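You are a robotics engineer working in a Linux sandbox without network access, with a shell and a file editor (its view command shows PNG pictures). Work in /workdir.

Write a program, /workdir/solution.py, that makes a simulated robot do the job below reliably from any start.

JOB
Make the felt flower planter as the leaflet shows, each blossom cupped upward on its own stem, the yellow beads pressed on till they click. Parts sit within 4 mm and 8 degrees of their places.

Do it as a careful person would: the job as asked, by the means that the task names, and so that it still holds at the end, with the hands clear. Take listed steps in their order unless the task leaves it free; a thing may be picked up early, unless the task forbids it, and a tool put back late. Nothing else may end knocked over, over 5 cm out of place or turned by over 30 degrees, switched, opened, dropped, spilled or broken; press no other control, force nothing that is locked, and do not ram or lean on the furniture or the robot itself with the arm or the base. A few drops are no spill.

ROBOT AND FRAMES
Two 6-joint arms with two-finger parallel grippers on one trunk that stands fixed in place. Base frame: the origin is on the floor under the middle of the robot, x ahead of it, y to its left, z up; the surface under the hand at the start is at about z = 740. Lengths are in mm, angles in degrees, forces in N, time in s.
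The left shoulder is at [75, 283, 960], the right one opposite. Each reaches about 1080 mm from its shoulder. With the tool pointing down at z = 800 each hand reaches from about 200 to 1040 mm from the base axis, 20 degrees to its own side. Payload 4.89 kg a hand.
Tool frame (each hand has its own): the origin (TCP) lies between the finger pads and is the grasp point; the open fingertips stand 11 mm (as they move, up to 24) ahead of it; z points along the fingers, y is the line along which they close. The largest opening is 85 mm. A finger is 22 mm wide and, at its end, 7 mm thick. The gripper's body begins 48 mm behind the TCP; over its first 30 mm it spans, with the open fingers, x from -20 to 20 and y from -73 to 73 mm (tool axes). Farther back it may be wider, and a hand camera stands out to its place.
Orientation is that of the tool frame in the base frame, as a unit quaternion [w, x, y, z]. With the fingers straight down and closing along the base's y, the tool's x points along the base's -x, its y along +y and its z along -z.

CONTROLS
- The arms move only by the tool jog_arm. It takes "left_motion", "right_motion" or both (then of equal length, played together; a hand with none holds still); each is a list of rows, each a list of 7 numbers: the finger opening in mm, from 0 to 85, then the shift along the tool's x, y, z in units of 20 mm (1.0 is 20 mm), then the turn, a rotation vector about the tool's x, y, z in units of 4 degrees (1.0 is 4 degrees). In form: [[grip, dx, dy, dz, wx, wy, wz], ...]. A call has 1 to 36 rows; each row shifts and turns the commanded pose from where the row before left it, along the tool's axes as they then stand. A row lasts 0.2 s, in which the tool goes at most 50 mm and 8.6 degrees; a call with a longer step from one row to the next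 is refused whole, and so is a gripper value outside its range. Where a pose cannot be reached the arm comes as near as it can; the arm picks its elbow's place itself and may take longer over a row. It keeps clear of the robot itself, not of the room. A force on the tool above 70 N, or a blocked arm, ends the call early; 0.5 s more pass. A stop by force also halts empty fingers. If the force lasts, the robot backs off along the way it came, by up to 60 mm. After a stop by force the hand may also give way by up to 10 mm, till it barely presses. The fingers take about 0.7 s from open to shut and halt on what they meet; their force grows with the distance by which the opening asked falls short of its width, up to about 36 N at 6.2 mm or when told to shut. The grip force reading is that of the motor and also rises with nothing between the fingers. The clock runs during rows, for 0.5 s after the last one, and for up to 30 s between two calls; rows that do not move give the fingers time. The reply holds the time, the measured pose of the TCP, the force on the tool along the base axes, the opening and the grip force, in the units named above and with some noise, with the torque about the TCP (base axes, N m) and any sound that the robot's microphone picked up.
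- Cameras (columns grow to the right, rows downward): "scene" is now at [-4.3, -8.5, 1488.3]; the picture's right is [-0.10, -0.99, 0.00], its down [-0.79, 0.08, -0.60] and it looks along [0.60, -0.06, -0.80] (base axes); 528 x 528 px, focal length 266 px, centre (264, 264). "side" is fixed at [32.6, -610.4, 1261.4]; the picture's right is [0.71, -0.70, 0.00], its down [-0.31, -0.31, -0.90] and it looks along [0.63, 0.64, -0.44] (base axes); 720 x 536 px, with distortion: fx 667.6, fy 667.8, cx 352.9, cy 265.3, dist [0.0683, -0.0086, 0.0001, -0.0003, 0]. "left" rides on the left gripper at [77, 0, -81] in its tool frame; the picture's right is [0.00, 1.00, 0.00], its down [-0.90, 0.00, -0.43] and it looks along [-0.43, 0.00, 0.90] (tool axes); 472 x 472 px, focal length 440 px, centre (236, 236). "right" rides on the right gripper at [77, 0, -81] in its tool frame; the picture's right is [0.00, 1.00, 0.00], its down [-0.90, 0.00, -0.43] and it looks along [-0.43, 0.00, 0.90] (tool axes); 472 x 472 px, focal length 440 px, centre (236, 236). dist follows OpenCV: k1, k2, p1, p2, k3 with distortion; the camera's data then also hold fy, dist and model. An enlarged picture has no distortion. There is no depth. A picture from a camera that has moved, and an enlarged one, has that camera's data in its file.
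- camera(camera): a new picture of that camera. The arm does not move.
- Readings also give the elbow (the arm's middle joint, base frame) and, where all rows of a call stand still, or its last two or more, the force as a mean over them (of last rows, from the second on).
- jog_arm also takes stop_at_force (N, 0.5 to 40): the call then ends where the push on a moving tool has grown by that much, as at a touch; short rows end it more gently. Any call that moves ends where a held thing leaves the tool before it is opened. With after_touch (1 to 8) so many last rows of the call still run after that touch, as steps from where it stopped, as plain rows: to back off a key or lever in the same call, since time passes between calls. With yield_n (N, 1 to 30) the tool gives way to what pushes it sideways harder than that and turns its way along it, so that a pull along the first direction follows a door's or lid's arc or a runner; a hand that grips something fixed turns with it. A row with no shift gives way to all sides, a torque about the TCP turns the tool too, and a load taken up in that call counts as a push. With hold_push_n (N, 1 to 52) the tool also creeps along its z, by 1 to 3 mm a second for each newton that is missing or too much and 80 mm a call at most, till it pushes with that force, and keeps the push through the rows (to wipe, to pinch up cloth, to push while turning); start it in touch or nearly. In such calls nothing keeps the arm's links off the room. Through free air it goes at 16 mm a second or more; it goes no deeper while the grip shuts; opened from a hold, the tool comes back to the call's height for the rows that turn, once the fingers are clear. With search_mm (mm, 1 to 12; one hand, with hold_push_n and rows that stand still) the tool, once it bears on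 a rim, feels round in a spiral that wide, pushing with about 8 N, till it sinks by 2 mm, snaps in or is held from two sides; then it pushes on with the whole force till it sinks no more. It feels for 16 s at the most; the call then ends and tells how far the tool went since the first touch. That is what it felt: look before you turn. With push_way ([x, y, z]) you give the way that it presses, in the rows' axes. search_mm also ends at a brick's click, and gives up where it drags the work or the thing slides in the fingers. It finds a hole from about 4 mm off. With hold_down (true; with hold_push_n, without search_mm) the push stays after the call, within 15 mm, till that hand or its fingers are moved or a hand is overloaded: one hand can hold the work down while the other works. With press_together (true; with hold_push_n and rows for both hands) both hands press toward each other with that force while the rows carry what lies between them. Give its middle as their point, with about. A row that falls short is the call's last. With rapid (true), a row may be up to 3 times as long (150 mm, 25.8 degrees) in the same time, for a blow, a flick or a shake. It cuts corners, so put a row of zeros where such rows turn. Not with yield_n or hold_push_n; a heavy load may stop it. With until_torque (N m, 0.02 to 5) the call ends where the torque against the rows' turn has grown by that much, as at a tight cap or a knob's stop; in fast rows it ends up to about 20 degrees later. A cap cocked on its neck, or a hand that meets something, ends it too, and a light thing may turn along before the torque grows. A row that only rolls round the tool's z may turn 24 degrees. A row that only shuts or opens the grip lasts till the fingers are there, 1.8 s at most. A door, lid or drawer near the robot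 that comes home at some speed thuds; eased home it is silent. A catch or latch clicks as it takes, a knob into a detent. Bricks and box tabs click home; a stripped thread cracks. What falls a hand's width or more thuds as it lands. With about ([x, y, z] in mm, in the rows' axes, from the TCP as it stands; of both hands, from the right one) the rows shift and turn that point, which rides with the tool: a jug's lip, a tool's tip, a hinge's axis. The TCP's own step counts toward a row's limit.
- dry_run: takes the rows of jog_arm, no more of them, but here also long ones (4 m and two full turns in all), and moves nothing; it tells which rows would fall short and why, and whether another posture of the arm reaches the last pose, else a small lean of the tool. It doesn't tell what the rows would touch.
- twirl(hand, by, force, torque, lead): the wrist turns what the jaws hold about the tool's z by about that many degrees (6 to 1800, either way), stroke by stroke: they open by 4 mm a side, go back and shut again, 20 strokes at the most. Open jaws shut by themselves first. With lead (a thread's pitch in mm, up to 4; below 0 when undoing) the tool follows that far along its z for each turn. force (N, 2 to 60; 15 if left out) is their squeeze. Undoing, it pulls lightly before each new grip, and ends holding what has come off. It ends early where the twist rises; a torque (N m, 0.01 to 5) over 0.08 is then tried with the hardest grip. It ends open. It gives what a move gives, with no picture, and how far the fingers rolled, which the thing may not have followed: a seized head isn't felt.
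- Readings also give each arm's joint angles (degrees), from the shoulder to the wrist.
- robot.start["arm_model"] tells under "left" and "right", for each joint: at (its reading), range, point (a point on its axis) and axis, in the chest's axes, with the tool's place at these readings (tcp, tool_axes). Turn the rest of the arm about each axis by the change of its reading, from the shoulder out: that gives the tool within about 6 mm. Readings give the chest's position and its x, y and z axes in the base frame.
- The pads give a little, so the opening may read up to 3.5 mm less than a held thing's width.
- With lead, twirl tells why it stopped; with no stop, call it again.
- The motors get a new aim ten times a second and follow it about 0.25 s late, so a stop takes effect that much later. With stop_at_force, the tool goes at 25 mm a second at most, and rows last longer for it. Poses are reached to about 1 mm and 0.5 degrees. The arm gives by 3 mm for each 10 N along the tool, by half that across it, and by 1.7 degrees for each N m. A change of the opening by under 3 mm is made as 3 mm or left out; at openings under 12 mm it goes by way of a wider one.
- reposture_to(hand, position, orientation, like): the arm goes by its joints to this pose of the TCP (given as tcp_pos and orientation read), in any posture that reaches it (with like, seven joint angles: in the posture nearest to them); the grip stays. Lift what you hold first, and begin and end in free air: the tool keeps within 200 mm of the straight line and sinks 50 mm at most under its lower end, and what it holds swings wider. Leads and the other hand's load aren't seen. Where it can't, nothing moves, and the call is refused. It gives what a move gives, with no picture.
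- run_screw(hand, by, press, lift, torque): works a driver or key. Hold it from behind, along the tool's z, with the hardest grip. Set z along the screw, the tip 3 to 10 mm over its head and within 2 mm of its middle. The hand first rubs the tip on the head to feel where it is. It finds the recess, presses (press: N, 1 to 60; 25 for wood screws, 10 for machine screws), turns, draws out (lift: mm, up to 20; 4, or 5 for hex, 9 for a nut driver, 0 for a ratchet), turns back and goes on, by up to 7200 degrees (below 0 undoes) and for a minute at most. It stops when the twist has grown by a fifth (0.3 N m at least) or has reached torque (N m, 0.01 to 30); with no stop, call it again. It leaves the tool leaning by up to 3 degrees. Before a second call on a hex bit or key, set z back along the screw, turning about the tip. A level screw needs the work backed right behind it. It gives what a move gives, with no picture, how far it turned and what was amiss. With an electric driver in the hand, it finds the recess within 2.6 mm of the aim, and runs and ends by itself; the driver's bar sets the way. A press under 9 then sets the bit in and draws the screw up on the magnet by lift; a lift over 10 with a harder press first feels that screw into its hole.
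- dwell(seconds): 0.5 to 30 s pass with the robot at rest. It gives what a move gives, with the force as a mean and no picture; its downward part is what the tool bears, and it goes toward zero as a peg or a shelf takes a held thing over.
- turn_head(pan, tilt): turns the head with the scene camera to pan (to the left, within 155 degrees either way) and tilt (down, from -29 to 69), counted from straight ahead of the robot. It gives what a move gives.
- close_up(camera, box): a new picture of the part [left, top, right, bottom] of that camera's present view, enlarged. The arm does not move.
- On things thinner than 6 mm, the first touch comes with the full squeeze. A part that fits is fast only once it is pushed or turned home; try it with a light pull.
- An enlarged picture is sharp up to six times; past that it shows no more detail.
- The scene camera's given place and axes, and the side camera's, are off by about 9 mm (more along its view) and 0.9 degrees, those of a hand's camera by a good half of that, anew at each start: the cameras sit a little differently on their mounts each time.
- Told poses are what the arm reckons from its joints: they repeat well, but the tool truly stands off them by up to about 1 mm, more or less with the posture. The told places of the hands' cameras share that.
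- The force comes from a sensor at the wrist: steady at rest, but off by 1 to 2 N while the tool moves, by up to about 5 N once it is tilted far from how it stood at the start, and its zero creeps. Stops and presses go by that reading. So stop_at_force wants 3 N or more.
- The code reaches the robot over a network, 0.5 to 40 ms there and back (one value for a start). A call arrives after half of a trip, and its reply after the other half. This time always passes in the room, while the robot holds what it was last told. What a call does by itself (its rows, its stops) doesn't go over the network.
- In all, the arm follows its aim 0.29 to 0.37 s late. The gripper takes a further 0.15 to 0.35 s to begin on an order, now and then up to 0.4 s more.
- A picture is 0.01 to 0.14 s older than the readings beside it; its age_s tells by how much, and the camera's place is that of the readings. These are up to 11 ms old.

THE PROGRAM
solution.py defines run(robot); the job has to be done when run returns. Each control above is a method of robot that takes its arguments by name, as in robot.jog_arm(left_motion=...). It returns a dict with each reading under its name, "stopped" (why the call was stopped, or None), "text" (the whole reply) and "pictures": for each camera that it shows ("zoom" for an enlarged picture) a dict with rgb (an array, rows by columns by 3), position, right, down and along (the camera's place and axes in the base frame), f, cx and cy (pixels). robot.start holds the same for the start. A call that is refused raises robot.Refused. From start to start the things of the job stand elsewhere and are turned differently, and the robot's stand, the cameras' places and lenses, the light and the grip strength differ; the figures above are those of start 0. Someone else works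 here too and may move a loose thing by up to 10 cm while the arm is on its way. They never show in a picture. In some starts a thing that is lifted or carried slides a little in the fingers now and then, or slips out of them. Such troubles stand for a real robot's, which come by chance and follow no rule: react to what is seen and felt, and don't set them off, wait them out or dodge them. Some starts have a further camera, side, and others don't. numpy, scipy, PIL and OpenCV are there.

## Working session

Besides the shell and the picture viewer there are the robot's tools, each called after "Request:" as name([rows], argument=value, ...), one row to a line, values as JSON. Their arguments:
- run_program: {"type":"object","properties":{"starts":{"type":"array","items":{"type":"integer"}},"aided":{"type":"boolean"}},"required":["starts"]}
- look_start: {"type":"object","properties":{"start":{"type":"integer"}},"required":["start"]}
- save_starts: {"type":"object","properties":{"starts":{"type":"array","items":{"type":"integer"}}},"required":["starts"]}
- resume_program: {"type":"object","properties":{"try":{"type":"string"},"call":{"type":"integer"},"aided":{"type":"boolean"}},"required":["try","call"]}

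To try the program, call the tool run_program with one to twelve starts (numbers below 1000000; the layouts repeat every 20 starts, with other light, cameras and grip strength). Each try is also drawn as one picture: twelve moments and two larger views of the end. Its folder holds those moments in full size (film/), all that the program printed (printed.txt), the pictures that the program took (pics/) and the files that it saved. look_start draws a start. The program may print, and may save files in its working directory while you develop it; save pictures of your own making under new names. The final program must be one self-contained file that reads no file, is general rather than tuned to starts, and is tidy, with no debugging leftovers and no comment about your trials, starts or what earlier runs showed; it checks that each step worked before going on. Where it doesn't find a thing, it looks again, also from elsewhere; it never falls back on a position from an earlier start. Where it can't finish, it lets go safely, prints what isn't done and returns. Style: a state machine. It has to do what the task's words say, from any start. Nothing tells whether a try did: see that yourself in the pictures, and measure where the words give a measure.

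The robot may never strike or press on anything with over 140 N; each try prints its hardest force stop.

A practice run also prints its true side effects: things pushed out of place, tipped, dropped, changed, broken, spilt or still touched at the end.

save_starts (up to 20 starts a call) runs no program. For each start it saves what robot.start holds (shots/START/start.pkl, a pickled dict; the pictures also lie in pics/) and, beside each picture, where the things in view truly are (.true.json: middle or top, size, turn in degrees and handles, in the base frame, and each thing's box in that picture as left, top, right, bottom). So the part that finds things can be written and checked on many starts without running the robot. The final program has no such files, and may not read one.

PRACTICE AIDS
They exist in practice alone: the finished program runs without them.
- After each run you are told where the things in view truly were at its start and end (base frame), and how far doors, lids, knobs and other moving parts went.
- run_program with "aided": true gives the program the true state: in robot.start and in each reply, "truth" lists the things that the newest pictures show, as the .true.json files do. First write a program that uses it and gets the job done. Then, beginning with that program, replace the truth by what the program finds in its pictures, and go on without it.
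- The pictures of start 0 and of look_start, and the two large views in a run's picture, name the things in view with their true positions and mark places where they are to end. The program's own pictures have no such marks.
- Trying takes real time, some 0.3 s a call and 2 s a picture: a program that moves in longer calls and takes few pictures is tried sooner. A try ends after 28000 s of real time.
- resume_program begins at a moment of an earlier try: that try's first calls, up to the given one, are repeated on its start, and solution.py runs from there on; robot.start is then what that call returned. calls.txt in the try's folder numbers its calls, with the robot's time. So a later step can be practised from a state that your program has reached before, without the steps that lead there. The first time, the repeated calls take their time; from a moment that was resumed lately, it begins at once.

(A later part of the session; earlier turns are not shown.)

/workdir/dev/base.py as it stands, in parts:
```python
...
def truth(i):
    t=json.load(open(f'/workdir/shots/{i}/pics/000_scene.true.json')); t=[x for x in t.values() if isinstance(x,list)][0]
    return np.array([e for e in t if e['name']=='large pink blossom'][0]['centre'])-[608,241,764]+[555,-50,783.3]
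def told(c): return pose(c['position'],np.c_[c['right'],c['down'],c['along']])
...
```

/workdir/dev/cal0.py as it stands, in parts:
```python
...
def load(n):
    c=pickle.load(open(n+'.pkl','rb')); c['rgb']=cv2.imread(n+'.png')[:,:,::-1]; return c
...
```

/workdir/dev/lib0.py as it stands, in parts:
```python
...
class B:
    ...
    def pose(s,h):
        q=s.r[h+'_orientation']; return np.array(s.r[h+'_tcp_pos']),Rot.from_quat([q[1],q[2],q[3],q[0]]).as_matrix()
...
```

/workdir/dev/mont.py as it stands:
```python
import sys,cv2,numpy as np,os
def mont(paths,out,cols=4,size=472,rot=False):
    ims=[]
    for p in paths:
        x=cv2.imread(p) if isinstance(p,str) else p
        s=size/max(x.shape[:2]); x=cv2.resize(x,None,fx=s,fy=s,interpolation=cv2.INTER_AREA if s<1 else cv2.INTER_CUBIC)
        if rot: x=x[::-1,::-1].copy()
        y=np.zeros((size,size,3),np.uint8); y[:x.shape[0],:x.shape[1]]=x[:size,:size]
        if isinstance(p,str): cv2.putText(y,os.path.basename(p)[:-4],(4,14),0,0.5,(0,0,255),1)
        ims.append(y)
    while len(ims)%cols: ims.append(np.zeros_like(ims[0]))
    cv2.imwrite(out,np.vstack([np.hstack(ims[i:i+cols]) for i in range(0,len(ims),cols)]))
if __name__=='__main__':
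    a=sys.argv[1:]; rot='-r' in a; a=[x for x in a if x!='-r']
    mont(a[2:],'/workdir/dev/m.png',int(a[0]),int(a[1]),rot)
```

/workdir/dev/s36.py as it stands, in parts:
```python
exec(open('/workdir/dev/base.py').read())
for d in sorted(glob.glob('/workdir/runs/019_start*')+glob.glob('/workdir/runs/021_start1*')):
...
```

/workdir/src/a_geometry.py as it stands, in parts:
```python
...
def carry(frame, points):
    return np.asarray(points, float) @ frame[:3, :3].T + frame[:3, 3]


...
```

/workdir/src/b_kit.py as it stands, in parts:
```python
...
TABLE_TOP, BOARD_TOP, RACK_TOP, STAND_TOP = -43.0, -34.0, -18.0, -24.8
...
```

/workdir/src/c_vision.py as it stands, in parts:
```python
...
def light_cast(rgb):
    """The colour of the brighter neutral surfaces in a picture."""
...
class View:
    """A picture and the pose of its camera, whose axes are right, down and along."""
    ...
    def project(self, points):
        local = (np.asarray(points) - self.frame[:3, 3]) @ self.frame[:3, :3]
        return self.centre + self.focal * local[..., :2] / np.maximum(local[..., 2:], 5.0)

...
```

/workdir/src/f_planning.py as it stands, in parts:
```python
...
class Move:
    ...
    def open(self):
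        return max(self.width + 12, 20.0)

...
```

Request:
run_program(starts=[3,5,8])

```text
start 3: the program ran to its end; ended at 509 s after 267 calls; force stops 0; side effects: none; picture: runs/028_start3/film.png
truly, at the start (base frame, mm): short stem middle [790.0, 210.0, 802.0], turned -90.0 degrees; felt leaf middle [790.0, -10.0, 786.0], turned -90.0 degrees; large purple blossom middle [620.0, 191.0, 764.0], turned -90.0 degrees; small white blossom middle [690.0, -379.0, 764.0], turned -90.0 degrees; long stem middle [790.0, 162.0, 819.0], turned -90.0 degrees; felt leaf middle [790.0, -70.0, 786.0], turned -90.0 degrees; large pink blossom middle [708.0, 191.0, 764.0], turned -90.0 degrees; small purple blossom middle [615.0, -301.0, 764.0], turned -90.0 degrees; short stem middle [790.0, 66.0, 802.0], turned -90.0 degrees; felt leaf middle [790.0, -130.0, 786.0], turned -90.0 degrees; large blue blossom middle [620.0, 103.0, 764.0], turned -90.0 degrees; small pink blossom middle [690.0, -301.0, 764.0], turned -90.0 degrees; long stem middle [790.0, 114.0, 819.0], turned -90.0 degrees; felt leaf middle [790.0, -190.0, 786.0], turned -90.0 degrees; large white blossom middle [708.0, 103.0, 764.0], turned -90.0 degrees; small blue blossom middle [615.0, -379.0, 764.0], turned -90.0 degrees
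truly, at the end (base frame, mm): short stem middle [790.0, 210.0, 802.0], turned -90.0 degrees; felt leaf middle [790.0, -10.0, 786.0], turned -90.0 degrees; large purple blossom middle [620.0, 191.0, 764.0], turned -90.0 degrees; small white blossom middle [690.0, -379.0, 764.0], turned -90.0 degrees; long stem middle [790.0, 162.0, 819.0], turned -90.0 degrees; felt leaf middle [790.0, -70.0, 786.0], turned -90.0 degrees; large pink blossom middle [708.0, 191.0, 764.0], turned -90.0 degrees; small purple blossom middle [615.0, -301.0, 764.0], turned -90.0 degrees; short stem middle [790.0, 66.0, 802.0], turned -90.0 degrees; felt leaf middle [790.0, -130.0, 786.0], turned -90.0 degrees; large blue blossom middle [620.0, 103.0, 764.0], turned -90.0 degrees; small pink blossom middle [690.0, -301.0, 764.0], turned -90.0 degrees; long stem middle [790.0, 114.0, 819.0], turned -90.0 degrees; felt leaf middle [790.0, -190.0, 786.0], turned -90.0 degrees; large white blossom middle [708.0, 103.0, 764.0], turned -90.0 degrees; small blue blossom middle [615.0, -379.0, 764.0], turned -90.0 degrees
DROP bead of flower 1
bead of flower 1: it is not where it was
DROP bead of flower 3
bead of flower 3: neither hand can get at it
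bead of flower 3: neither hand can get at it
bead of flower 3: neither hand can get at it
bead of flower 3: neither hand can get at it
bead of flower 3: neither hand can get at it
bead of flower 3: neither hand can get at it
bead of flower 3: neither hand can get at it
bead of flower 3: neither hand can get at it
bead of flower 3: neither hand can get at it
bead of flower 3: neither hand can get at it
bead of flower 3: neither hand can get at it
bead of flower 3: neither hand can get at it
bead of flower 3: neither hand can get at it
bead of flower 3: neither hand can get at it
bead of flower 3: neither hand can get at it
DROP bead of flower 2
DROP bead of flower 2
DROP bead of flower 4
DROP bead of flower 4
beads [(array([ 126., -229.,  -27.]), 0), (array([ 225., -350.,  -36.]), 90), (array([-135., -161.,  -36.]), 0), (array([-180., -237.,  -36.]), 0)]
Not done: leaf of flower 1, leaf of flower 2, leaf of flower 3, leaf of flower 4, short stem of flower 1, short stem of flower 3, long stem of flower 2, long stem of flower 4, large purple blossom of flower 1, large blue blossom of flower 3, large pink blossom of flower 2, large white blossom of flower 4, small white blossom of flower 1, small pink blossom of flower 3, small purple blossom of flower 2, small blue blossom of flower 4, bead of flower 1, bead of flower 3, bead of flower 2, bead of flower 4

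start 5: the program ran to its end; ended at 532 s after 290 calls; force stops 0; side effects: none; picture: runs/028_start5/film.png
truly, at the start (base frame, mm): short stem middle [690.0, 160.0, 802.0], turned -90.0 degrees; felt leaf middle [690.0, -60.0, 786.0], turned -90.0 degrees; large purple blossom middle [520.0, 141.0, 764.0], turned -90.0 degrees; small white blossom middle [590.0, -429.0, 764.0], turned -90.0 degrees; long stem middle [690.0, 112.0, 819.0], turned -90.0 degrees; felt leaf middle [690.0, -120.0, 786.0], turned -90.0 degrees; large pink blossom middle [608.0, 141.0, 764.0], turned -90.0 degrees; small purple blossom middle [515.0, -351.0, 764.0], turned -90.0 degrees; short stem middle [690.0, 16.0, 802.0], turned -90.0 degrees; felt leaf middle [690.0, -180.0, 786.0], turned -90.0 degrees; large blue blossom middle [520.0, 53.0, 764.0], turned -90.0 degrees; small pink blossom middle [590.0, -351.0, 764.0], turned -90.0 degrees; long stem middle [690.0, 64.0, 819.0], turned -90.0 degrees; felt leaf middle [690.0, -240.0, 786.0], turned -90.0 degrees; large white blossom middle [608.0, 53.0, 764.0], turned -90.0 degrees; small blue blossom middle [515.0, -429.0, 764.0], turned -90.0 degrees
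truly, at the end (base frame, mm): short stem middle [690.0, 160.0, 802.0], turned -90.0 degrees; felt leaf middle [690.0, -60.0, 786.0], turned -90.0 degrees; large purple blossom middle [520.0, 141.0, 764.0], turned -90.0 degrees; small white blossom middle [590.0, -429.0, 764.0], turned -90.0 degrees; long stem middle [690.0, 112.0, 819.0], turned -90.0 degrees; felt leaf middle [690.0, -120.0, 786.0], turned -90.0 degrees; large pink blossom middle [608.0, 141.0, 764.0], turned -90.0 degrees; small purple blossom middle [515.0, -351.0, 764.0], turned -90.0 degrees; short stem middle [690.0, 16.0, 802.0], turned -90.0 degrees; felt leaf middle [690.0, -180.0, 786.0], turned -90.0 degrees; large blue blossom middle [520.0, 53.0, 764.0], turned -90.0 degrees; small pink blossom middle [590.0, -351.0, 764.0], turned -90.0 degrees; long stem middle [690.0, 64.0, 819.0], turned -90.0 degrees; felt leaf middle [690.0, -240.0, 786.0], turned -90.0 degrees; large white blossom middle [608.0, 53.0, 764.0], turned -90.0 degrees; small blue blossom middle [515.0, -429.0, 764.0], turned -90.0 degrees
DROP bead of flower 1
bead of flower 1: neither hand can get at it
bead of flower 1: neither hand can get at it
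bead of flower 1: neither hand can get at it
bead of flower 1: neither hand can get at it
bead of flower 1: neither hand can get at it
bead of flower 1: neither hand can get at it
bead of flower 1: neither hand can get at it
bead of flower 1: neither hand can get at it
bead of flower 1: neither hand can get at it
bead of flower 1: neither hand can get at it
bead of flower 1: neither hand can get at it
bead of flower 1: neither hand can get at it
bead of flower 1: neither hand can get at it
bead of flower 1: neither hand can get at it
bead of flower 1: neither hand can get at it
DROP bead of flower 3
DROP bead of flower 3
DROP bead of flower 2
DROP bead of flower 2
DROP bead of flower 4
DROP bead of flower 4
beads [(array([ 227., -257.,  -36.]), 90), (array([-179., -206.,  -36.]), 0), (array([ 143., -206.,  -27.]), 0), (array([-134., -282.,  -36.]), 0)]
Not done: leaf of flower 1, leaf of flower 2, leaf of flower 3, leaf of flower 4, short stem of flower 1, short stem of flower 3, long stem of flower 2, long stem of flower 4, large purple blossom of flower 1, large blue blossom of flower 3, large pink blossom of flower 2, large white blossom of flower 4, small white blossom of flower 1, small pink blossom of flower 3, small purple blossom of flower 2, small blue blossom of flower 4, bead of flower 1, bead of flower 3, bead of flower 2, bead of flower 4

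start 8: the program ran to its end; ended at 861 s after 374 calls; force stops 0; side effects: none; picture: runs/028_start8/film.png
truly, at the start (base frame, mm): short stem middle [740.0, 260.0, 802.0], turned -90.0 degrees; felt leaf middle [740.0, 40.0, 786.0], turned -90.0 degrees; large purple blossom middle [570.0, 241.0, 764.0], turned -90.0 degrees; small white blossom middle [640.0, -329.0, 764.0], turned -90.0 degrees; long stem middle [740.0, 212.0, 819.0], turned -90.0 degrees; felt leaf middle [740.0, -20.0, 786.0], turned -90.0 degrees; large pink blossom middle [658.0, 241.0, 764.0], turned -90.0 degrees; small purple blossom middle [565.0, -251.0, 764.0], turned -90.0 degrees; short stem middle [740.0, 116.0, 802.0], turned -90.0 degrees; felt leaf middle [740.0, -80.0, 786.0], turned -90.0 degrees; large blue blossom middle [570.0, 153.0, 764.0], turned -90.0 degrees; small pink blossom middle [640.0, -251.0, 764.0], turned -90.0 degrees; long stem middle [740.0, 164.0, 819.0], turned -90.0 degrees; felt leaf middle [740.0, -140.0, 786.0], turned -90.0 degrees; large white blossom middle [658.0, 153.0, 764.0], turned -90.0 degrees; small blue blossom middle [565.0, -329.0, 764.0], turned -90.0 degrees
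truly, at the end (base frame, mm): short stem middle [740.0, 260.0, 802.0], turned -90.0 degrees; felt leaf middle [740.0, 40.0, 786.0], turned -90.0 degrees; large purple blossom middle [570.0, 241.0, 764.0], turned -90.0 degrees; small white blossom middle [667.0, -367.0, 760.0], turned -129.0 degrees; long stem middle [740.0, 212.0, 819.0], turned -90.0 degrees; felt leaf middle [740.0, -20.0, 786.0], turned -90.0 degrees; large pink blossom middle [658.0, 241.0, 764.0], turned -90.0 degrees; small purple blossom middle [565.0, -251.0, 764.0], turned -90.0 degrees; short stem middle [740.0, 116.0, 802.0], turned -90.0 degrees; felt leaf middle [740.0, -80.0, 786.0], turned -90.0 degrees; large blue blossom middle [570.0, 153.0, 764.0], turned -90.0 degrees; small pink blossom middle [640.0, -251.0, 764.0], turned -90.0 degrees; long stem middle [740.0, 164.0, 819.0], turned -90.0 degrees; felt leaf middle [740.0, -140.0, 786.0], turned -90.0 degrees; large white blossom middle [658.0, 153.0, 764.0], turned -90.0 degrees; small blue blossom middle [565.0, -329.0, 764.0], turned -90.0 degrees
DROP bead of flower 1
DROP bead of flower 1
DROP bead of flower 3
DROP bead of flower 3
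bead of flower 3: the fingers met something on the way down
bead of flower 3: the fingers met something on the way down
bead of flower 3: neither hand can get at it
bead of flower 3: the fingers met something on the way down
bead of flower 3: the fingers met something on the way down
bead of flower 3: neither hand can get at it
bead of flower 3: the fingers met something on the way down
bead of flower 3: it is not where it was
bead of flower 3: the fingers met something on the way down
bead of flower 3: neither hand can get at it
bead of flower 3: the fingers met something on the way down
bead of flower 3: the fingers met something on the way down
bead of flower 3: neither hand can get at it
bead of flower 3: the fingers met something on the way down
bead of flower 3: it is not where it was
DROP bead of flower 2
bead of flower 2: neither hand can get at it
bead of flower 2: neither hand can get at it
bead of flower 2: the fingers met something on the way down
bead of flower 2: the fingers met something on the way down
bead of flower 2: neither hand can get at it
bead of flower 2: the fingers met something on the way down
bead of flower 2: the fingers met something on the way down
bead of flower 2: neither hand can get at it
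bead of flower 2: neither hand can get at it
bead of flower 2: neither hand can get at it
bead of flower 2: neither hand can get at it
bead of flower 2: neither hand can get at it
bead of flower 2: neither hand can get at it
bead of flower 2: neither hand can get at it
bead of flower 2: neither hand can get at it
DROP bead of flower 4
DROP bead of flower 4
beads [(array([ 134., -277.,  -27.]), 0), (array([ 128., -226.,  -27.]), 179), (array([  67., -324.,  -39.]), 90), (array([ 112., -155.,  -27.]), 0)]
Not done: leaf of flower 1, leaf of flower 2, leaf of flower 3, leaf of flower 4, short stem of flower 1, short stem of flower 3, long stem of flower 2, long stem of flower 4, large purple blossom of flower 1, large blue blossom of flower 3, large pink blossom of flower 2, large white blossom of flower 4, small white blossom of flower 1, small pink blossom of flower 3, small purple blossom of flower 2, small blue blossom of flower 4, bead of flower 1, bead of flower 3, bead of flower 2, bead of flower 4
```

```bash
cd /workdir; grep -n "DROP\|examine\|-> \|plan bead\|no plan\|!!!\|fit .*locate" runs/028_start8/log.txt | cut -c1-190 | sed -n '20,75p'
```

```text
74:  135.1    fit 037_locate share 0.94 n 175 d [ 0.13 -0.12  0.02] rot [0. 0. 0.] at [ 667.47 -379.87  756.32]
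80:  145.5    DROP bead of flower 3 [ 691.47 -290.09  818.9 ]
85:  150.1    examine bead of flower 3 [ 690.48 -292.93  749.  ] area 139
87:  153.2    -> True [ 687.56 -292.69  756.23] axis [0. 0. 1.]
89:  153.2    plan bead of flower 3: right home False width 15.0 cost 8.3 pick yaw 90 tilt 0 put yaw 90 tilt 0 lean 0->0 foot 188.0
91:  164.3    fit 043_locate share 0.92 n 175 d [0.04 0.11 0.15] rot [0. 0. 0.] at [ 687.59 -292.59  756.38]
97:  175.1    DROP bead of flower 3 [ 659.98 -344.35  835.54]
102:  179.9    examine bead of flower 3 [ 663.48 -379.81  749.  ] area 57
105:  186.1    -> True [ 663.76 -375.59  756.55] axis [-0.98 -0.2   0.  ]
107:  186.1    plan bead of flower 3: right home False width 15.0 cost 14.2 pick yaw 11 tilt 14 put yaw 60 tilt 68 lean 90->8 foot 188.0
109:  193.2    fit 050_locate share 0.79 n 168 d [-0.83  0.    0.06] rot [ 0.11  0.08 -0.3 ] at [ 662.93 -375.59  756.61]
112:  196.4    !!! Trouble('the fingers met something on the way down')
116:  197.9    plan bead of flower 3: right home False width 14.5 cost 21.1 pick yaw -79 tilt 0 put yaw -0 tilt 0 lean 90->90 foot 188.0
118:  202.6    fit 053_locate share 0.57 n 104 d [ 1.11  0.11 -0.04] rot [-0.09 -0.    0.77] at [ 664.04 -375.47  756.51]
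121:  205.6    !!! Trouble('the fingers met something on the way down')
126:  210.5    examine bead of flower 3 [ 663.46 -378.35  749.  ] area 61
128:  213.7    -> False
130:  220.6    examine bead of flower 3 [ 660.91 -379.28  749.  ] area 41
133:  229.9    -> True [ 663.28 -375.38  756.54] axis [-0.98 -0.2   0.  ]
135:  229.9    no plan for bead of flower 3
137:  229.9    !!! Trouble('neither hand can get at it')
141:  245.2    plan bead of flower 3: right home False width 15.0 cost 14.2 pick yaw 11 tilt 14 put yaw 60 tilt 68 lean 90->8 foot 188.0
143:  249.2    fit 066_locate share 0.79 n 168 d [-0.1  -0.34  0.06] rot [ 0.17 -0.15 -0.02] at [ 663.17 -375.72  756.6 ]
146:  252.5    !!! Trouble('the fingers met something on the way down')
151:  255.9    examine bead of flower 3 [ 662.85 -378.53  749.  ] area 56
154:  265.3    -> True [ 663.31 -375.55  756.55] axis [-0.98 -0.21  0.  ]
156:  265.3    plan bead of flower 3: right home False width 14.5 cost 21.6 pick yaw 102 tilt 0 put yaw -0 tilt 0 lean 90->90 foot 188.0
158:  270.2    fit 074_locate share 0.64 n 104 d [ 0.32  0.03 -0.04] rot [ 0.12 -0.49  0.19] at [ 663.63 -375.52  756.51]
161:  273.2    !!! Trouble('the fingers met something on the way down')
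165:  274.7    no plan for bead of flower 3
167:  274.7    !!! Trouble('neither hand can get at it')
172:  294.1    examine bead of flower 3 [ 662.76 -379.2   749.  ] area 49
174:  297.2    -> False
176:  304.1    examine bead of flower 3 [ 661.17 -379.5   749.  ] area 40
179:  313.6    -> True [ 663.43 -375.61  756.51] axis [-0.98 -0.2   0.  ]
181:  313.6    plan bead of flower 3: right home False width 15.0 cost 15.1 pick yaw 12 tilt 14 put yaw 60 tilt 62 lean 90->14 foot 188.0
183:  317.7    fit 087_locate share 0.79 n 168 d [0.17 0.15 0.07] rot [0.14 0.07 0.08] at [ 663.6  -375.46  756.58]
186:  321.0    !!! Trouble('the fingers met something on the way down')
190:  322.5    plan bead of flower 3: right home False width 14.5 cost 21.7 pick yaw -78 tilt 0 put yaw -0 tilt 0 lean 90->90 foot 188.0
192:  327.5    fit 090_locate share 0.51 n 104 d [ 0.68 -0.33  0.  ] rot [-0.    0.01  0.62] at [ 664.27 -375.78  756.51]
193:  327.5    !!! Trouble('it is not where it was')
198:  332.5    examine bead of flower 3 [ 663.   -378.17  749.  ] area 51
201:  341.9    -> True [ 663.79 -375.85  756.51] axis [-0.98 -0.21  0.  ]
203:  341.9    plan bead of flower 3: right home False width 14.5 cost 23.0 pick yaw 102 tilt 0 put yaw -0 tilt 0 lean 90->90 foot 188.0
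205:  346.8    fit 098_locate share 0.64 n 104 d [ 0.07  0.4  -0.01] rot [ 0.05 -0.23  0.82] at [ 663.86 -375.44  756.5 ]
208:  349.7    !!! Trouble('the fingers met something on the way down')
212:  351.2    no plan for bead of flower 3
214:  351.2    !!! Trouble('neither hand can get at it')
219:  370.6    examine bead of flower 3 [ 663.32 -378.14  749.  ] area 45
222:  376.9    -> True [ 664.09 -375.31  756.53] axis [-0.98 -0.21  0.  ]
224:  376.9    plan bead of flower 3: right home False width 15.0 cost 15.4 pick yaw 12 tilt 14 put yaw -90 tilt 68 lean 90->8 foot 188.0
226:  383.7    fit 108_locate share 0.79 n 168 d [-0.32 -0.07  0.03] rot [ 0.13 -0.01 -0.01] at [ 663.77 -375.38  756.57]
229:  386.9    !!! Trouble('the fingers met something on the way down')
233:  388.4    plan bead of flower 3: right home False width 14.5 cost 21.4 pick yaw 102 tilt 0 put yaw -0 tilt 0 lean 90->90 foot 188.0
235:  393.1    fit 111_locate share 0.64 n 104 d [ 0.31 -0.15 -0.02] rot [ 0.05 -0.21  1.28] at [ 664.08 -375.52  756.52]
238:  396.0    !!! Trouble('the fingers met something on the way down')
```

```bash
cd /workdir; ls runs/028_start8 | grep -v pkl | sed -n '28,50p' | tr '\n' ' '; python3 dev/mont.py 3 472 runs/028_start8/04[5-9]_search_view.png runs/028_start8/050_locate.jpg runs/028_start8/053_locate.jpg; sed -n '109,113p' runs/028_start8/log.txt | cut -c1-250
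```

```text
028_search_view.png 029_search_view.png 030_locate.job 031_locate.jpg 032_search.job 033_search_view.png 034_search_view.png 035_search_view.png 036_locate.job 037_locate.jpg 038_search.job 039_search_view.png 040_search_view.png 041_search_view.png 042_locate.job 043_locate.jpg 044_search.job 045_search_view.png 046_search_view.png 047_search_view.png 048_search_view.png 049_locate.job 050_locate.jpg   193.2    fit 050_locate share 0.79 n 168 d [-0.83  0.    0.06] rot [ 0.11  0.08 -0.3 ] at [ 662.93 -375.59  756.61]
  193.2 PICK bead of flower 3 cpu 41
  196.4       r 13 {'stop_at_force': 4.0} [ 650.1 -378.5  787. ] yaw 10.9 tilt 13.9 open 27.3 gf 0.2 F [0.1, 0.4, 1.8] ["stopped in row 13 (right hand): the force on the tool changed by as much as was asked; the commanded pose now lies on the row's l
  196.4    !!! Trouble('the fingers met something on the way down')
  196.4 RECOVER bead of flower 3 cpu 41
```

View /workdir/dev/m.png

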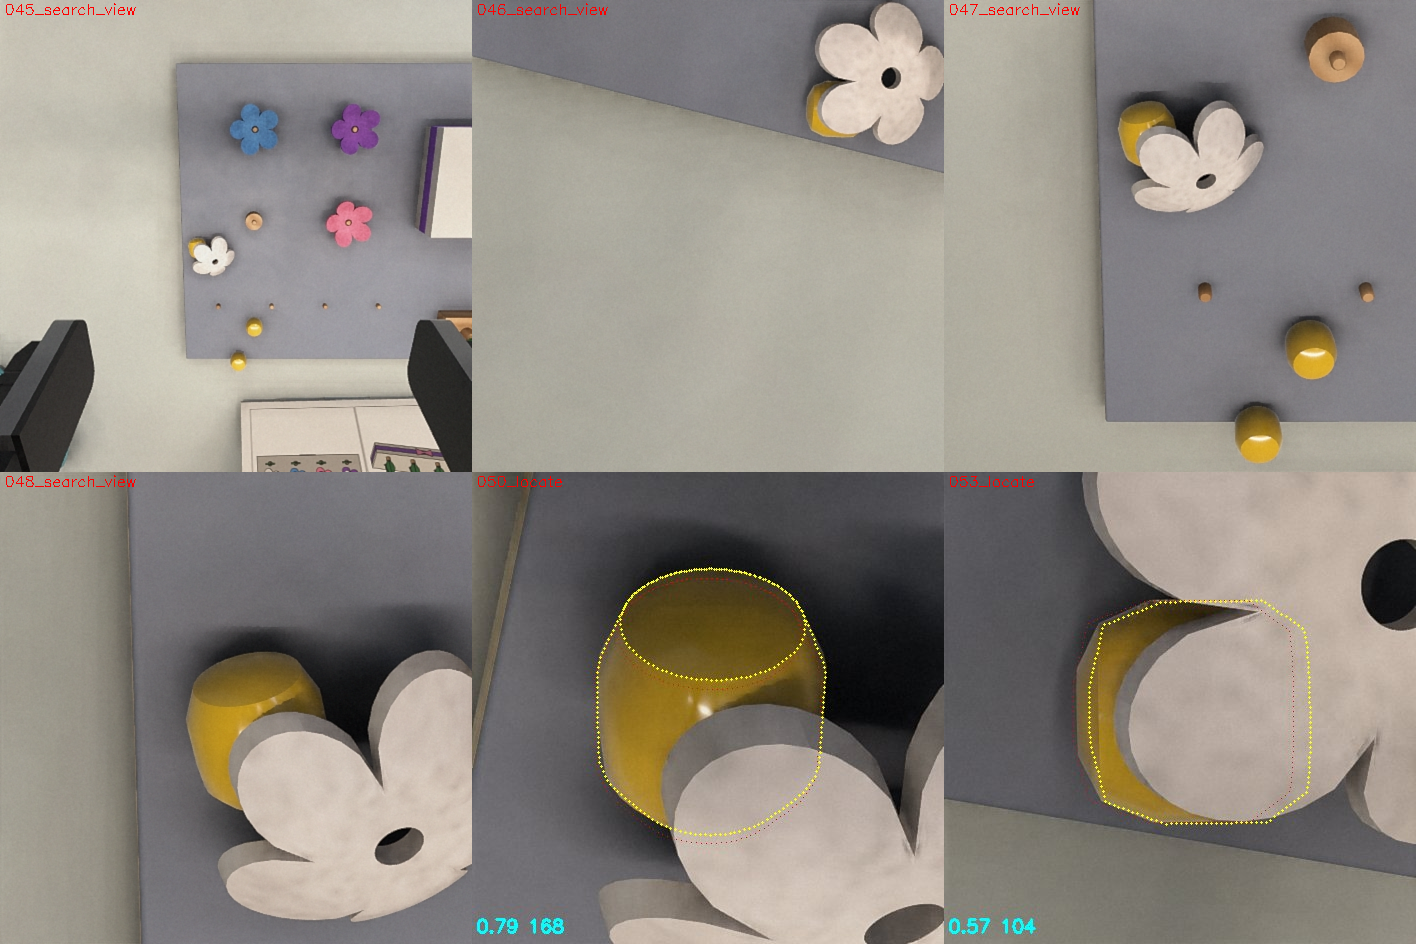

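```bash
cd /workdir; awk '/DROP bead of flower 2/,0' runs/028_start8/log.txt | grep "DROP\|examine\|-> \|plan bead\|no plan\|!!!\|fit .*locate\|stopped in" | cut -c1-170 | head -32; awk '/DROP bead of flower 3/,0' runs/028_start3/log.txt | grep "DROP\|examine\|-> " | head -4;  awk '/DROP bead of flower 1/,0' runs/028_start5/log.txt | grep "DROP\|examine\|-> " | head -4; ls runs/028_start5 | grep -v pkl | sed -n '20,34p' | tr '\n' ' '
```

```text
  466.5    DROP bead of flower 2 [ 707.06 -285.4   821.2 ]
  471.3    examine bead of flower 3 [ 736.25 -274.29  749.  ] area 159
  474.5    -> True [ 732.68 -275.44  756.45] axis [-0.01  0.02 -1.  ]
  481.7    examine bead of flower 2 [ 666.2  -376.44  749.  ] area 88
  487.9    -> True [ 670.52 -374.34  743.9 ] axis [-0.99 -0.17  0.  ]
  487.9    no plan for bead of flower 2
  487.9    !!! Trouble('neither hand can get at it')
  508.7    no plan for bead of flower 2
  508.7    !!! Trouble('neither hand can get at it')
  526.7    examine bead of flower 2 [ 662.62 -379.26  749.  ] area 30
  533.1    -> True [ 664.53 -375.26  756.47] axis [-0.98 -0.22  0.  ]
  533.1    plan bead of flower 2: right home False width 15.0 cost 14.5 pick yaw 13 tilt 14 put yaw 60 tilt 68 lean 90->8 foot 188.0
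  538.3    fit 152_locate share 0.78 n 168 d [-0.39 -0.14  0.01] rot [0.06 0.03 0.26] at [ 664.14 -375.4   756.48]
  541.6       r 13 {'stop_at_force': 4.0} [ 650.9 -378.7  786.1] yaw 12.7 tilt 14.1 open 27.3 gf 0.5 F [-0.2, -0.2, 1.5] ["stopped in row 13 (right hand): the force on th
  541.6    !!! Trouble('the fingers met something on the way down')
  543.1    plan bead of flower 2: right home False width 14.5 cost 21.4 pick yaw 103 tilt 0 put yaw -0 tilt 0 lean 90->90 foot 188.0
  548.0    fit 155_locate share 0.63 n 104 d [ 0.05  0.21 -0.01] rot [ 0.04 -0.15  1.26] at [ 664.19 -375.19  756.46]
  551.0       r 13 {'stop_at_force': 4.0} [ 664.7 -375.8  789.8] yaw 104.3 tilt 0.3 open 27.3 gf 0.1 F [-0.5, -0.8, 1.3] ["stopped in row 12 (right hand): the force on th
  551.0    !!! Trouble('the fingers met something on the way down')
  556.5    examine bead of flower 2 [ 662.72 -377.73  749.  ] area 36
  565.6    -> True [ 664.35 -375.27  756.52] axis [-0.97 -0.22  0.  ]
  565.6    no plan for bead of flower 2
  565.6    !!! Trouble('neither hand can get at it')
  580.5    plan bead of flower 2: right home False width 15.0 cost 14.5 pick yaw 13 tilt 14 put yaw -30 tilt 62 lean 90->14 foot 188.0
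  583.7    fit 165_locate share 0.78 n 168 d [0.12 0.3  0.03] rot [ 0.06  0.03 -0.07] at [ 664.47 -374.97  756.55]
  587.0       r 13 {'stop_at_force': 4.0} [ 651.3 -377.8  785.5] yaw 13.0 tilt 14.1 open 27.3 gf 0.1 F [0.2, -0.8, 1.4] ["stopped in row 13 (right hand): the force on the
  587.0    !!! Trouble('the fingers met something on the way down')
  590.4    examine bead of flower 2 [ 662.14 -377.29  749.  ] area 34
  599.7    -> True [ 664.71 -375.37  756.49] axis [-0.98 -0.21  0.04]
  599.7    plan bead of flower 2: right home False width 14.5 cost 21.6 pick yaw 102 tilt 2 put yaw -0 tilt 0 lean 88->90 foot 188.0
  604.5    fit 173_locate share 0.62 n 104 d [-0.18 -0.14 -0.04] rot [ 0.21 -0.88  2.69] at [ 664.54 -375.51  756.45]
  607.5       r 12 {'stop_at_force': 4.0} [ 665.1 -375.2  790.1] yaw 104.6 tilt 1.9 open 26.8 gf 0.1 F [-0.5, -0.4, 1.3] ["stopped in row 12 (right hand): the force on th
  118.5    DROP bead of flower 3 [ 824.52 -386.81  842.63]
  123.2    examine bead of flower 3 [ 882.82 -452.65  739.46] area 181
  130.1    -> True [ 879.07 -450.83  746.92] axis [-0.91  0.41  0.  ]
  148.1    examine bead of flower 3 [ 881.68 -450.55  739.46] area 180
   82.3    DROP bead of flower 1 [ 700.91 -417.34  855.67]
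   86.8    examine bead of flower 1 [ 785.83 -407.59  740.29] area 180
   93.0    -> True [ 782.44 -407.19  747.79] axis [ 1.    0.04 -0.  ]
  109.1    examine bead of flower 1 [ 783.83 -407.95  740.29] area 183
020_search_view.png 021_search_view.png 022_search_view.png 023_locate.job 024_locate.jpg 025_search.job 026_search_view.png 027_search_view.png 028_search_view.png 029_search_view.png 030_locate.job 031_recover.job 032_locate.job 033_recover.job 034_search.job 
```

```bash
cd /workdir; python3 dev/mont.py 3 472 runs/028_start5/02[6-8]_search_view.png $(ls runs/028_start3/*_search_view.png | sed -n '18,20p'); grep -n "fit .*locate\|DROP" runs/028_start3/log.txt | cut -c1-100 | head
```

```text
37:   70.2    fit 022_locate share 0.86 n 175 d [-0.14 -0.03  0.07] rot [0. 0. 0.] at [ 753.81 -318.
43:   78.4    DROP bead of flower 1 [ 809.56 -378.03  842.85]
54:   93.5    fit 028_locate share 0.08 n 172 d [-1.4  -0.59 -0.03] rot [0. 0. 0.] at [ 819.14 -363.
66:  108.9    fit 035_locate share 0.95 n 175 d [ 0.16 -0.01  0.14] rot [0. 0. 0.] at [ 801.15 -241.
72:  118.5    DROP bead of flower 3 [ 824.52 -386.81  842.63]
216:  317.9    fit 107_locate share 0.91 n 175 d [-0.29 -0.04  0.05] rot [0. 0. 0.] at [ 813.96 -391
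222:  326.4    DROP bead of flower 2 [ 754.68 -402.5   812.02]
233:  344.6    fit 113_locate share 0.95 n 175 d [ 0.06 -0.15  0.15] rot [0. 0. 0.] at [ 749.5  -404
239:  353.4    DROP bead of flower 2 [ 809.37 -262.48  836.14]
251:  367.2    fit 120_locate share 0.86 n 168 d [-0.21  0.23 -0.09] rot [-0.05  0.04  0.01] at [ 86
```

View /workdir/dev/m.png

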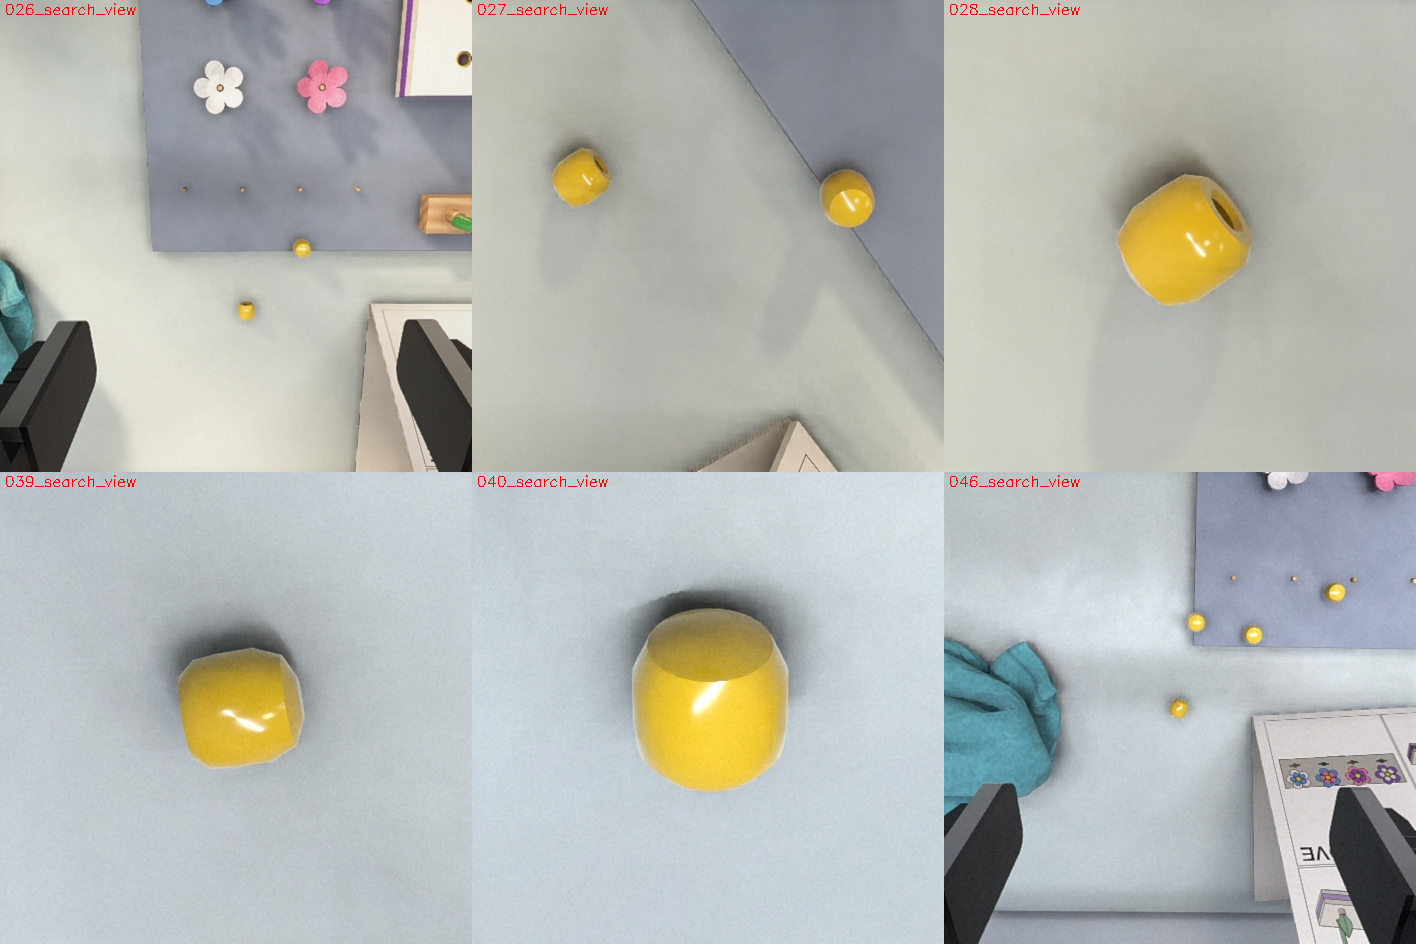

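View /workdir/runs/028_start5/film/11_532s.png

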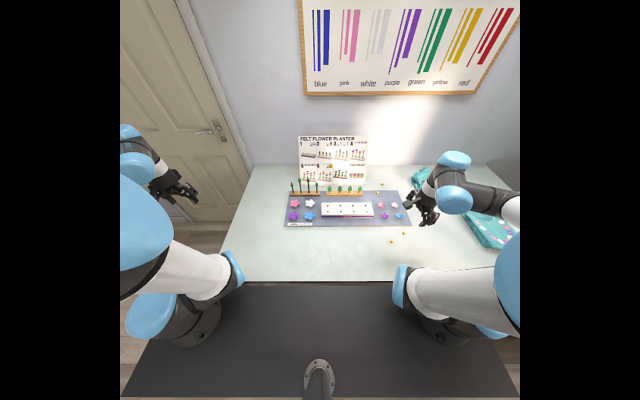

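```bash
cd /workdir; for d in runs/0*; do f=$d/printed.txt; [ -f $f ] || continue; grep -q "DROP\|SLIDE" $f && continue; grep -H "not where it was$\|closed to\|left the tool" $f | sed 's/: the .* arm was stopped.*/ SLIP/; s#runs/##; s#/printed.txt##' | head -3; done | cut -c1-110; ls shots | tr '\n' ' '; ls runs/026_start40/pics | head -12
```

```text
012_start11:leaf of flower 4 SLIP
016_start22:bead of flower 3: it is not where it was
016_start22:bead of flower 4 SLIP
016_start27:bead of flower 4 SLIP
019_start37:bead of flower 1: the fingers closed to 8.7 mm
019_start37:bead of flower 1: it is not where it was
019_start38:small pink blossom of flower 3 SLIP
021_start21:short stem of flower 1: it is not where it was
021_start38:short stem of flower 3 SLIP
021_start38:bead of flower 2 SLIP
021_start38:bead of flower 4: it is not where it was
022_start18:small white blossom of flower 1 SLIP
022_start38:leaf of flower 4 SLIP
023_start0:leaf of flower 3 SLIP
023_start0:short stem of flower 3 SLIP
023_start0:short stem of flower 3 SLIP
023_start5:leaf of flower 2: it is not where it was
023_start5:long stem of flower 4: it is not where it was
024_start6:leaf of flower 1: the fingers closed to 16.4 mm
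024_start6:leaf of flower 3 SLIP
025_start6:leaf of flower 3 SLIP
025_start6:leaf of flower 3 SLIP
025_start6:leaf of flower 3 SLIP
026_start43:bead of flower 1: the fingers closed to 9.5 mm
026_start43:bead of flower 1: it is not where it was
027_start38:bead of flower 1: the fingers closed to 9.2 mm
027_start43:bead of flower 2 SLIP
0 1 10 11 12 13 14 15 16 17 18 19 2 3 4 5 6 7 8 9 000_left.json
000_left.png
000_right.json
000_right.png
000_scene.json
000_scene.png
000_side.json
000_side.png
005_scene.json
005_scene.png
006_zoom.json
006_zoom.png
```

```bash
cd /workdir; cat dev/base.py | head -30; for d in runs/*; do s=${d##*start}; echo $((s%20)) $d $(ls $d/pics/*scene.png 2>/dev/null | wc -l); done | awk '$3>1' | sort -n | awk '{a[$1]=$2} END {for (k in a) printf "%s:%s ", k, a[k]}'
```

```text
import sys,pickle,glob,json,time
for _f in sorted(glob.glob('/workdir/src/*.py')): exec(compile(open(_f).read(),_f,'exec'))
np.set_printoptions(suppress=True,precision=2,linewidth=170)
def truth(i):
    t=json.load(open(f'/workdir/shots/{i}/pics/000_scene.true.json')); t=[x for x in t.values() if isinstance(x,list)][0]
    return np.array([e for e in t if e['name']=='large pink blossom'][0]['centre'])-[608,241,764]+[555,-50,783.3]
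def told(c): return pose(c['position'],np.c_[c['right'],c['down'],c['along']])
def load_fit(f):
    d=pickle.load(open(f,'rb')); sights=[]
    for p,fr,cast,h in d['views']:
        p=dict(p); p['rgb']=cv2.imdecode(p['rgb'],1); v=View(p,fr,cast); v.raw=p['rgb']; sights.append((v,h))
    d['sights']=sights; d['shape']=Shape(*d['shape']); return d
def refit(d,shape=None,**kw):
    a=dict(prior=d['prior'],spread=d['spread'],pivot=d['pivot'],axes=d['axes'],reach=d['reach']); a.update(kw)
    shape=shape or d['shape']
    r=fit_shape(d['sights'],shape,**a)
    A=np.eye(3) if a['axes'] is None else a['axes']; c=shape.middle if a['pivot'] is None else a['pivot']
    return r,A.T@(carry(r.frame,c)-carry(a['prior'],c)),A.T@rotation_vector(r.frame@inverse(a['prior']))
def draw(view,shape,frame,hiders=(),up=1):
    img=cv2.resize(np.ascontiguousarray(view.raw[:,:,::-1]),None,fx=up,fy=up,interpolation=cv2.INTER_CUBIC)
    pts,_,_=outline(view,shape,frame,5); px=view.project(carry(frame,pts))
    for p in px[view.lookup(view.cover(hiders),px)==0]:
        q=np.round((p+.5)*up-.5).astype(int); cv2.circle(img,tuple(q.tolist()),1,(0,0,255),-1)
    return img
def load_view(f):
    p,fr,cast,tool,kit=pickle.load(open(f[:-4]+'.pkl','rb')); p['rgb']=cv2.imread(f[:-4]+'.png')[:,:,::-1].copy()
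    v=View(p,fr,cast); v.raw=p['rgb']; v.tool=tool; v.kit=kit; return v
0:runs/026_start40 1:runs/026_start41 2:runs/025_start2 3:runs/028_start3 4:runs/022_start24 5:runs/028_start5 6:runs/025_start6 8:runs/028_start8 14:runs/026_start14 16:runs/022_start36 18:runs/027_start38 19:runs/022_start19 
```

```bash
cd /workdir; cat > dev/s40.py <<'EOF'
exec(open('/workdir/dev/base.py').read())
ims=[]
for i in range(20):
    c=json.load(open(f'shots/{i}/pics/000_scene.json')); c['rgb']=cv2.imread(f'shots/{i}/pics/000_scene.png')[:,:,::-1].copy()
    v=View(c,told(c),light_cast(c['rgb'])); kit=pose(truth(i))
    ys=np.arange(560,-560,-3.); hs=np.arange(380,-60,-3.)
    H,Yg=np.meshgrid(hs,ys,indexing='ij')
    g=np.stack([205+H*np.tan(np.radians(20)),Yg,H+TABLE_TOP],-1)
    im=cv2.remap(c['rgb'],v.project(carry(kit,g)).astype(np.float32),None,cv2.INTER_CUBIC)[:,:,::-1].copy()
    cv2.putText(im,f'{i} {truth(i)[:2].round()}',(2,12),0,.4,(0,0,255),1)
    for y in range(-500,501,100): cv2.line(im,(int((560-y)/3),140),(int((560-y)/3),146),(0,0,255),1)
    ims.append(im)
cv2.imwrite('dev/m.png',np.vstack([np.hstack(ims[k:k+4]) for k in range(0,20,4)]))
EOF
python3 dev/s40.py
```

```text
(no output)
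```

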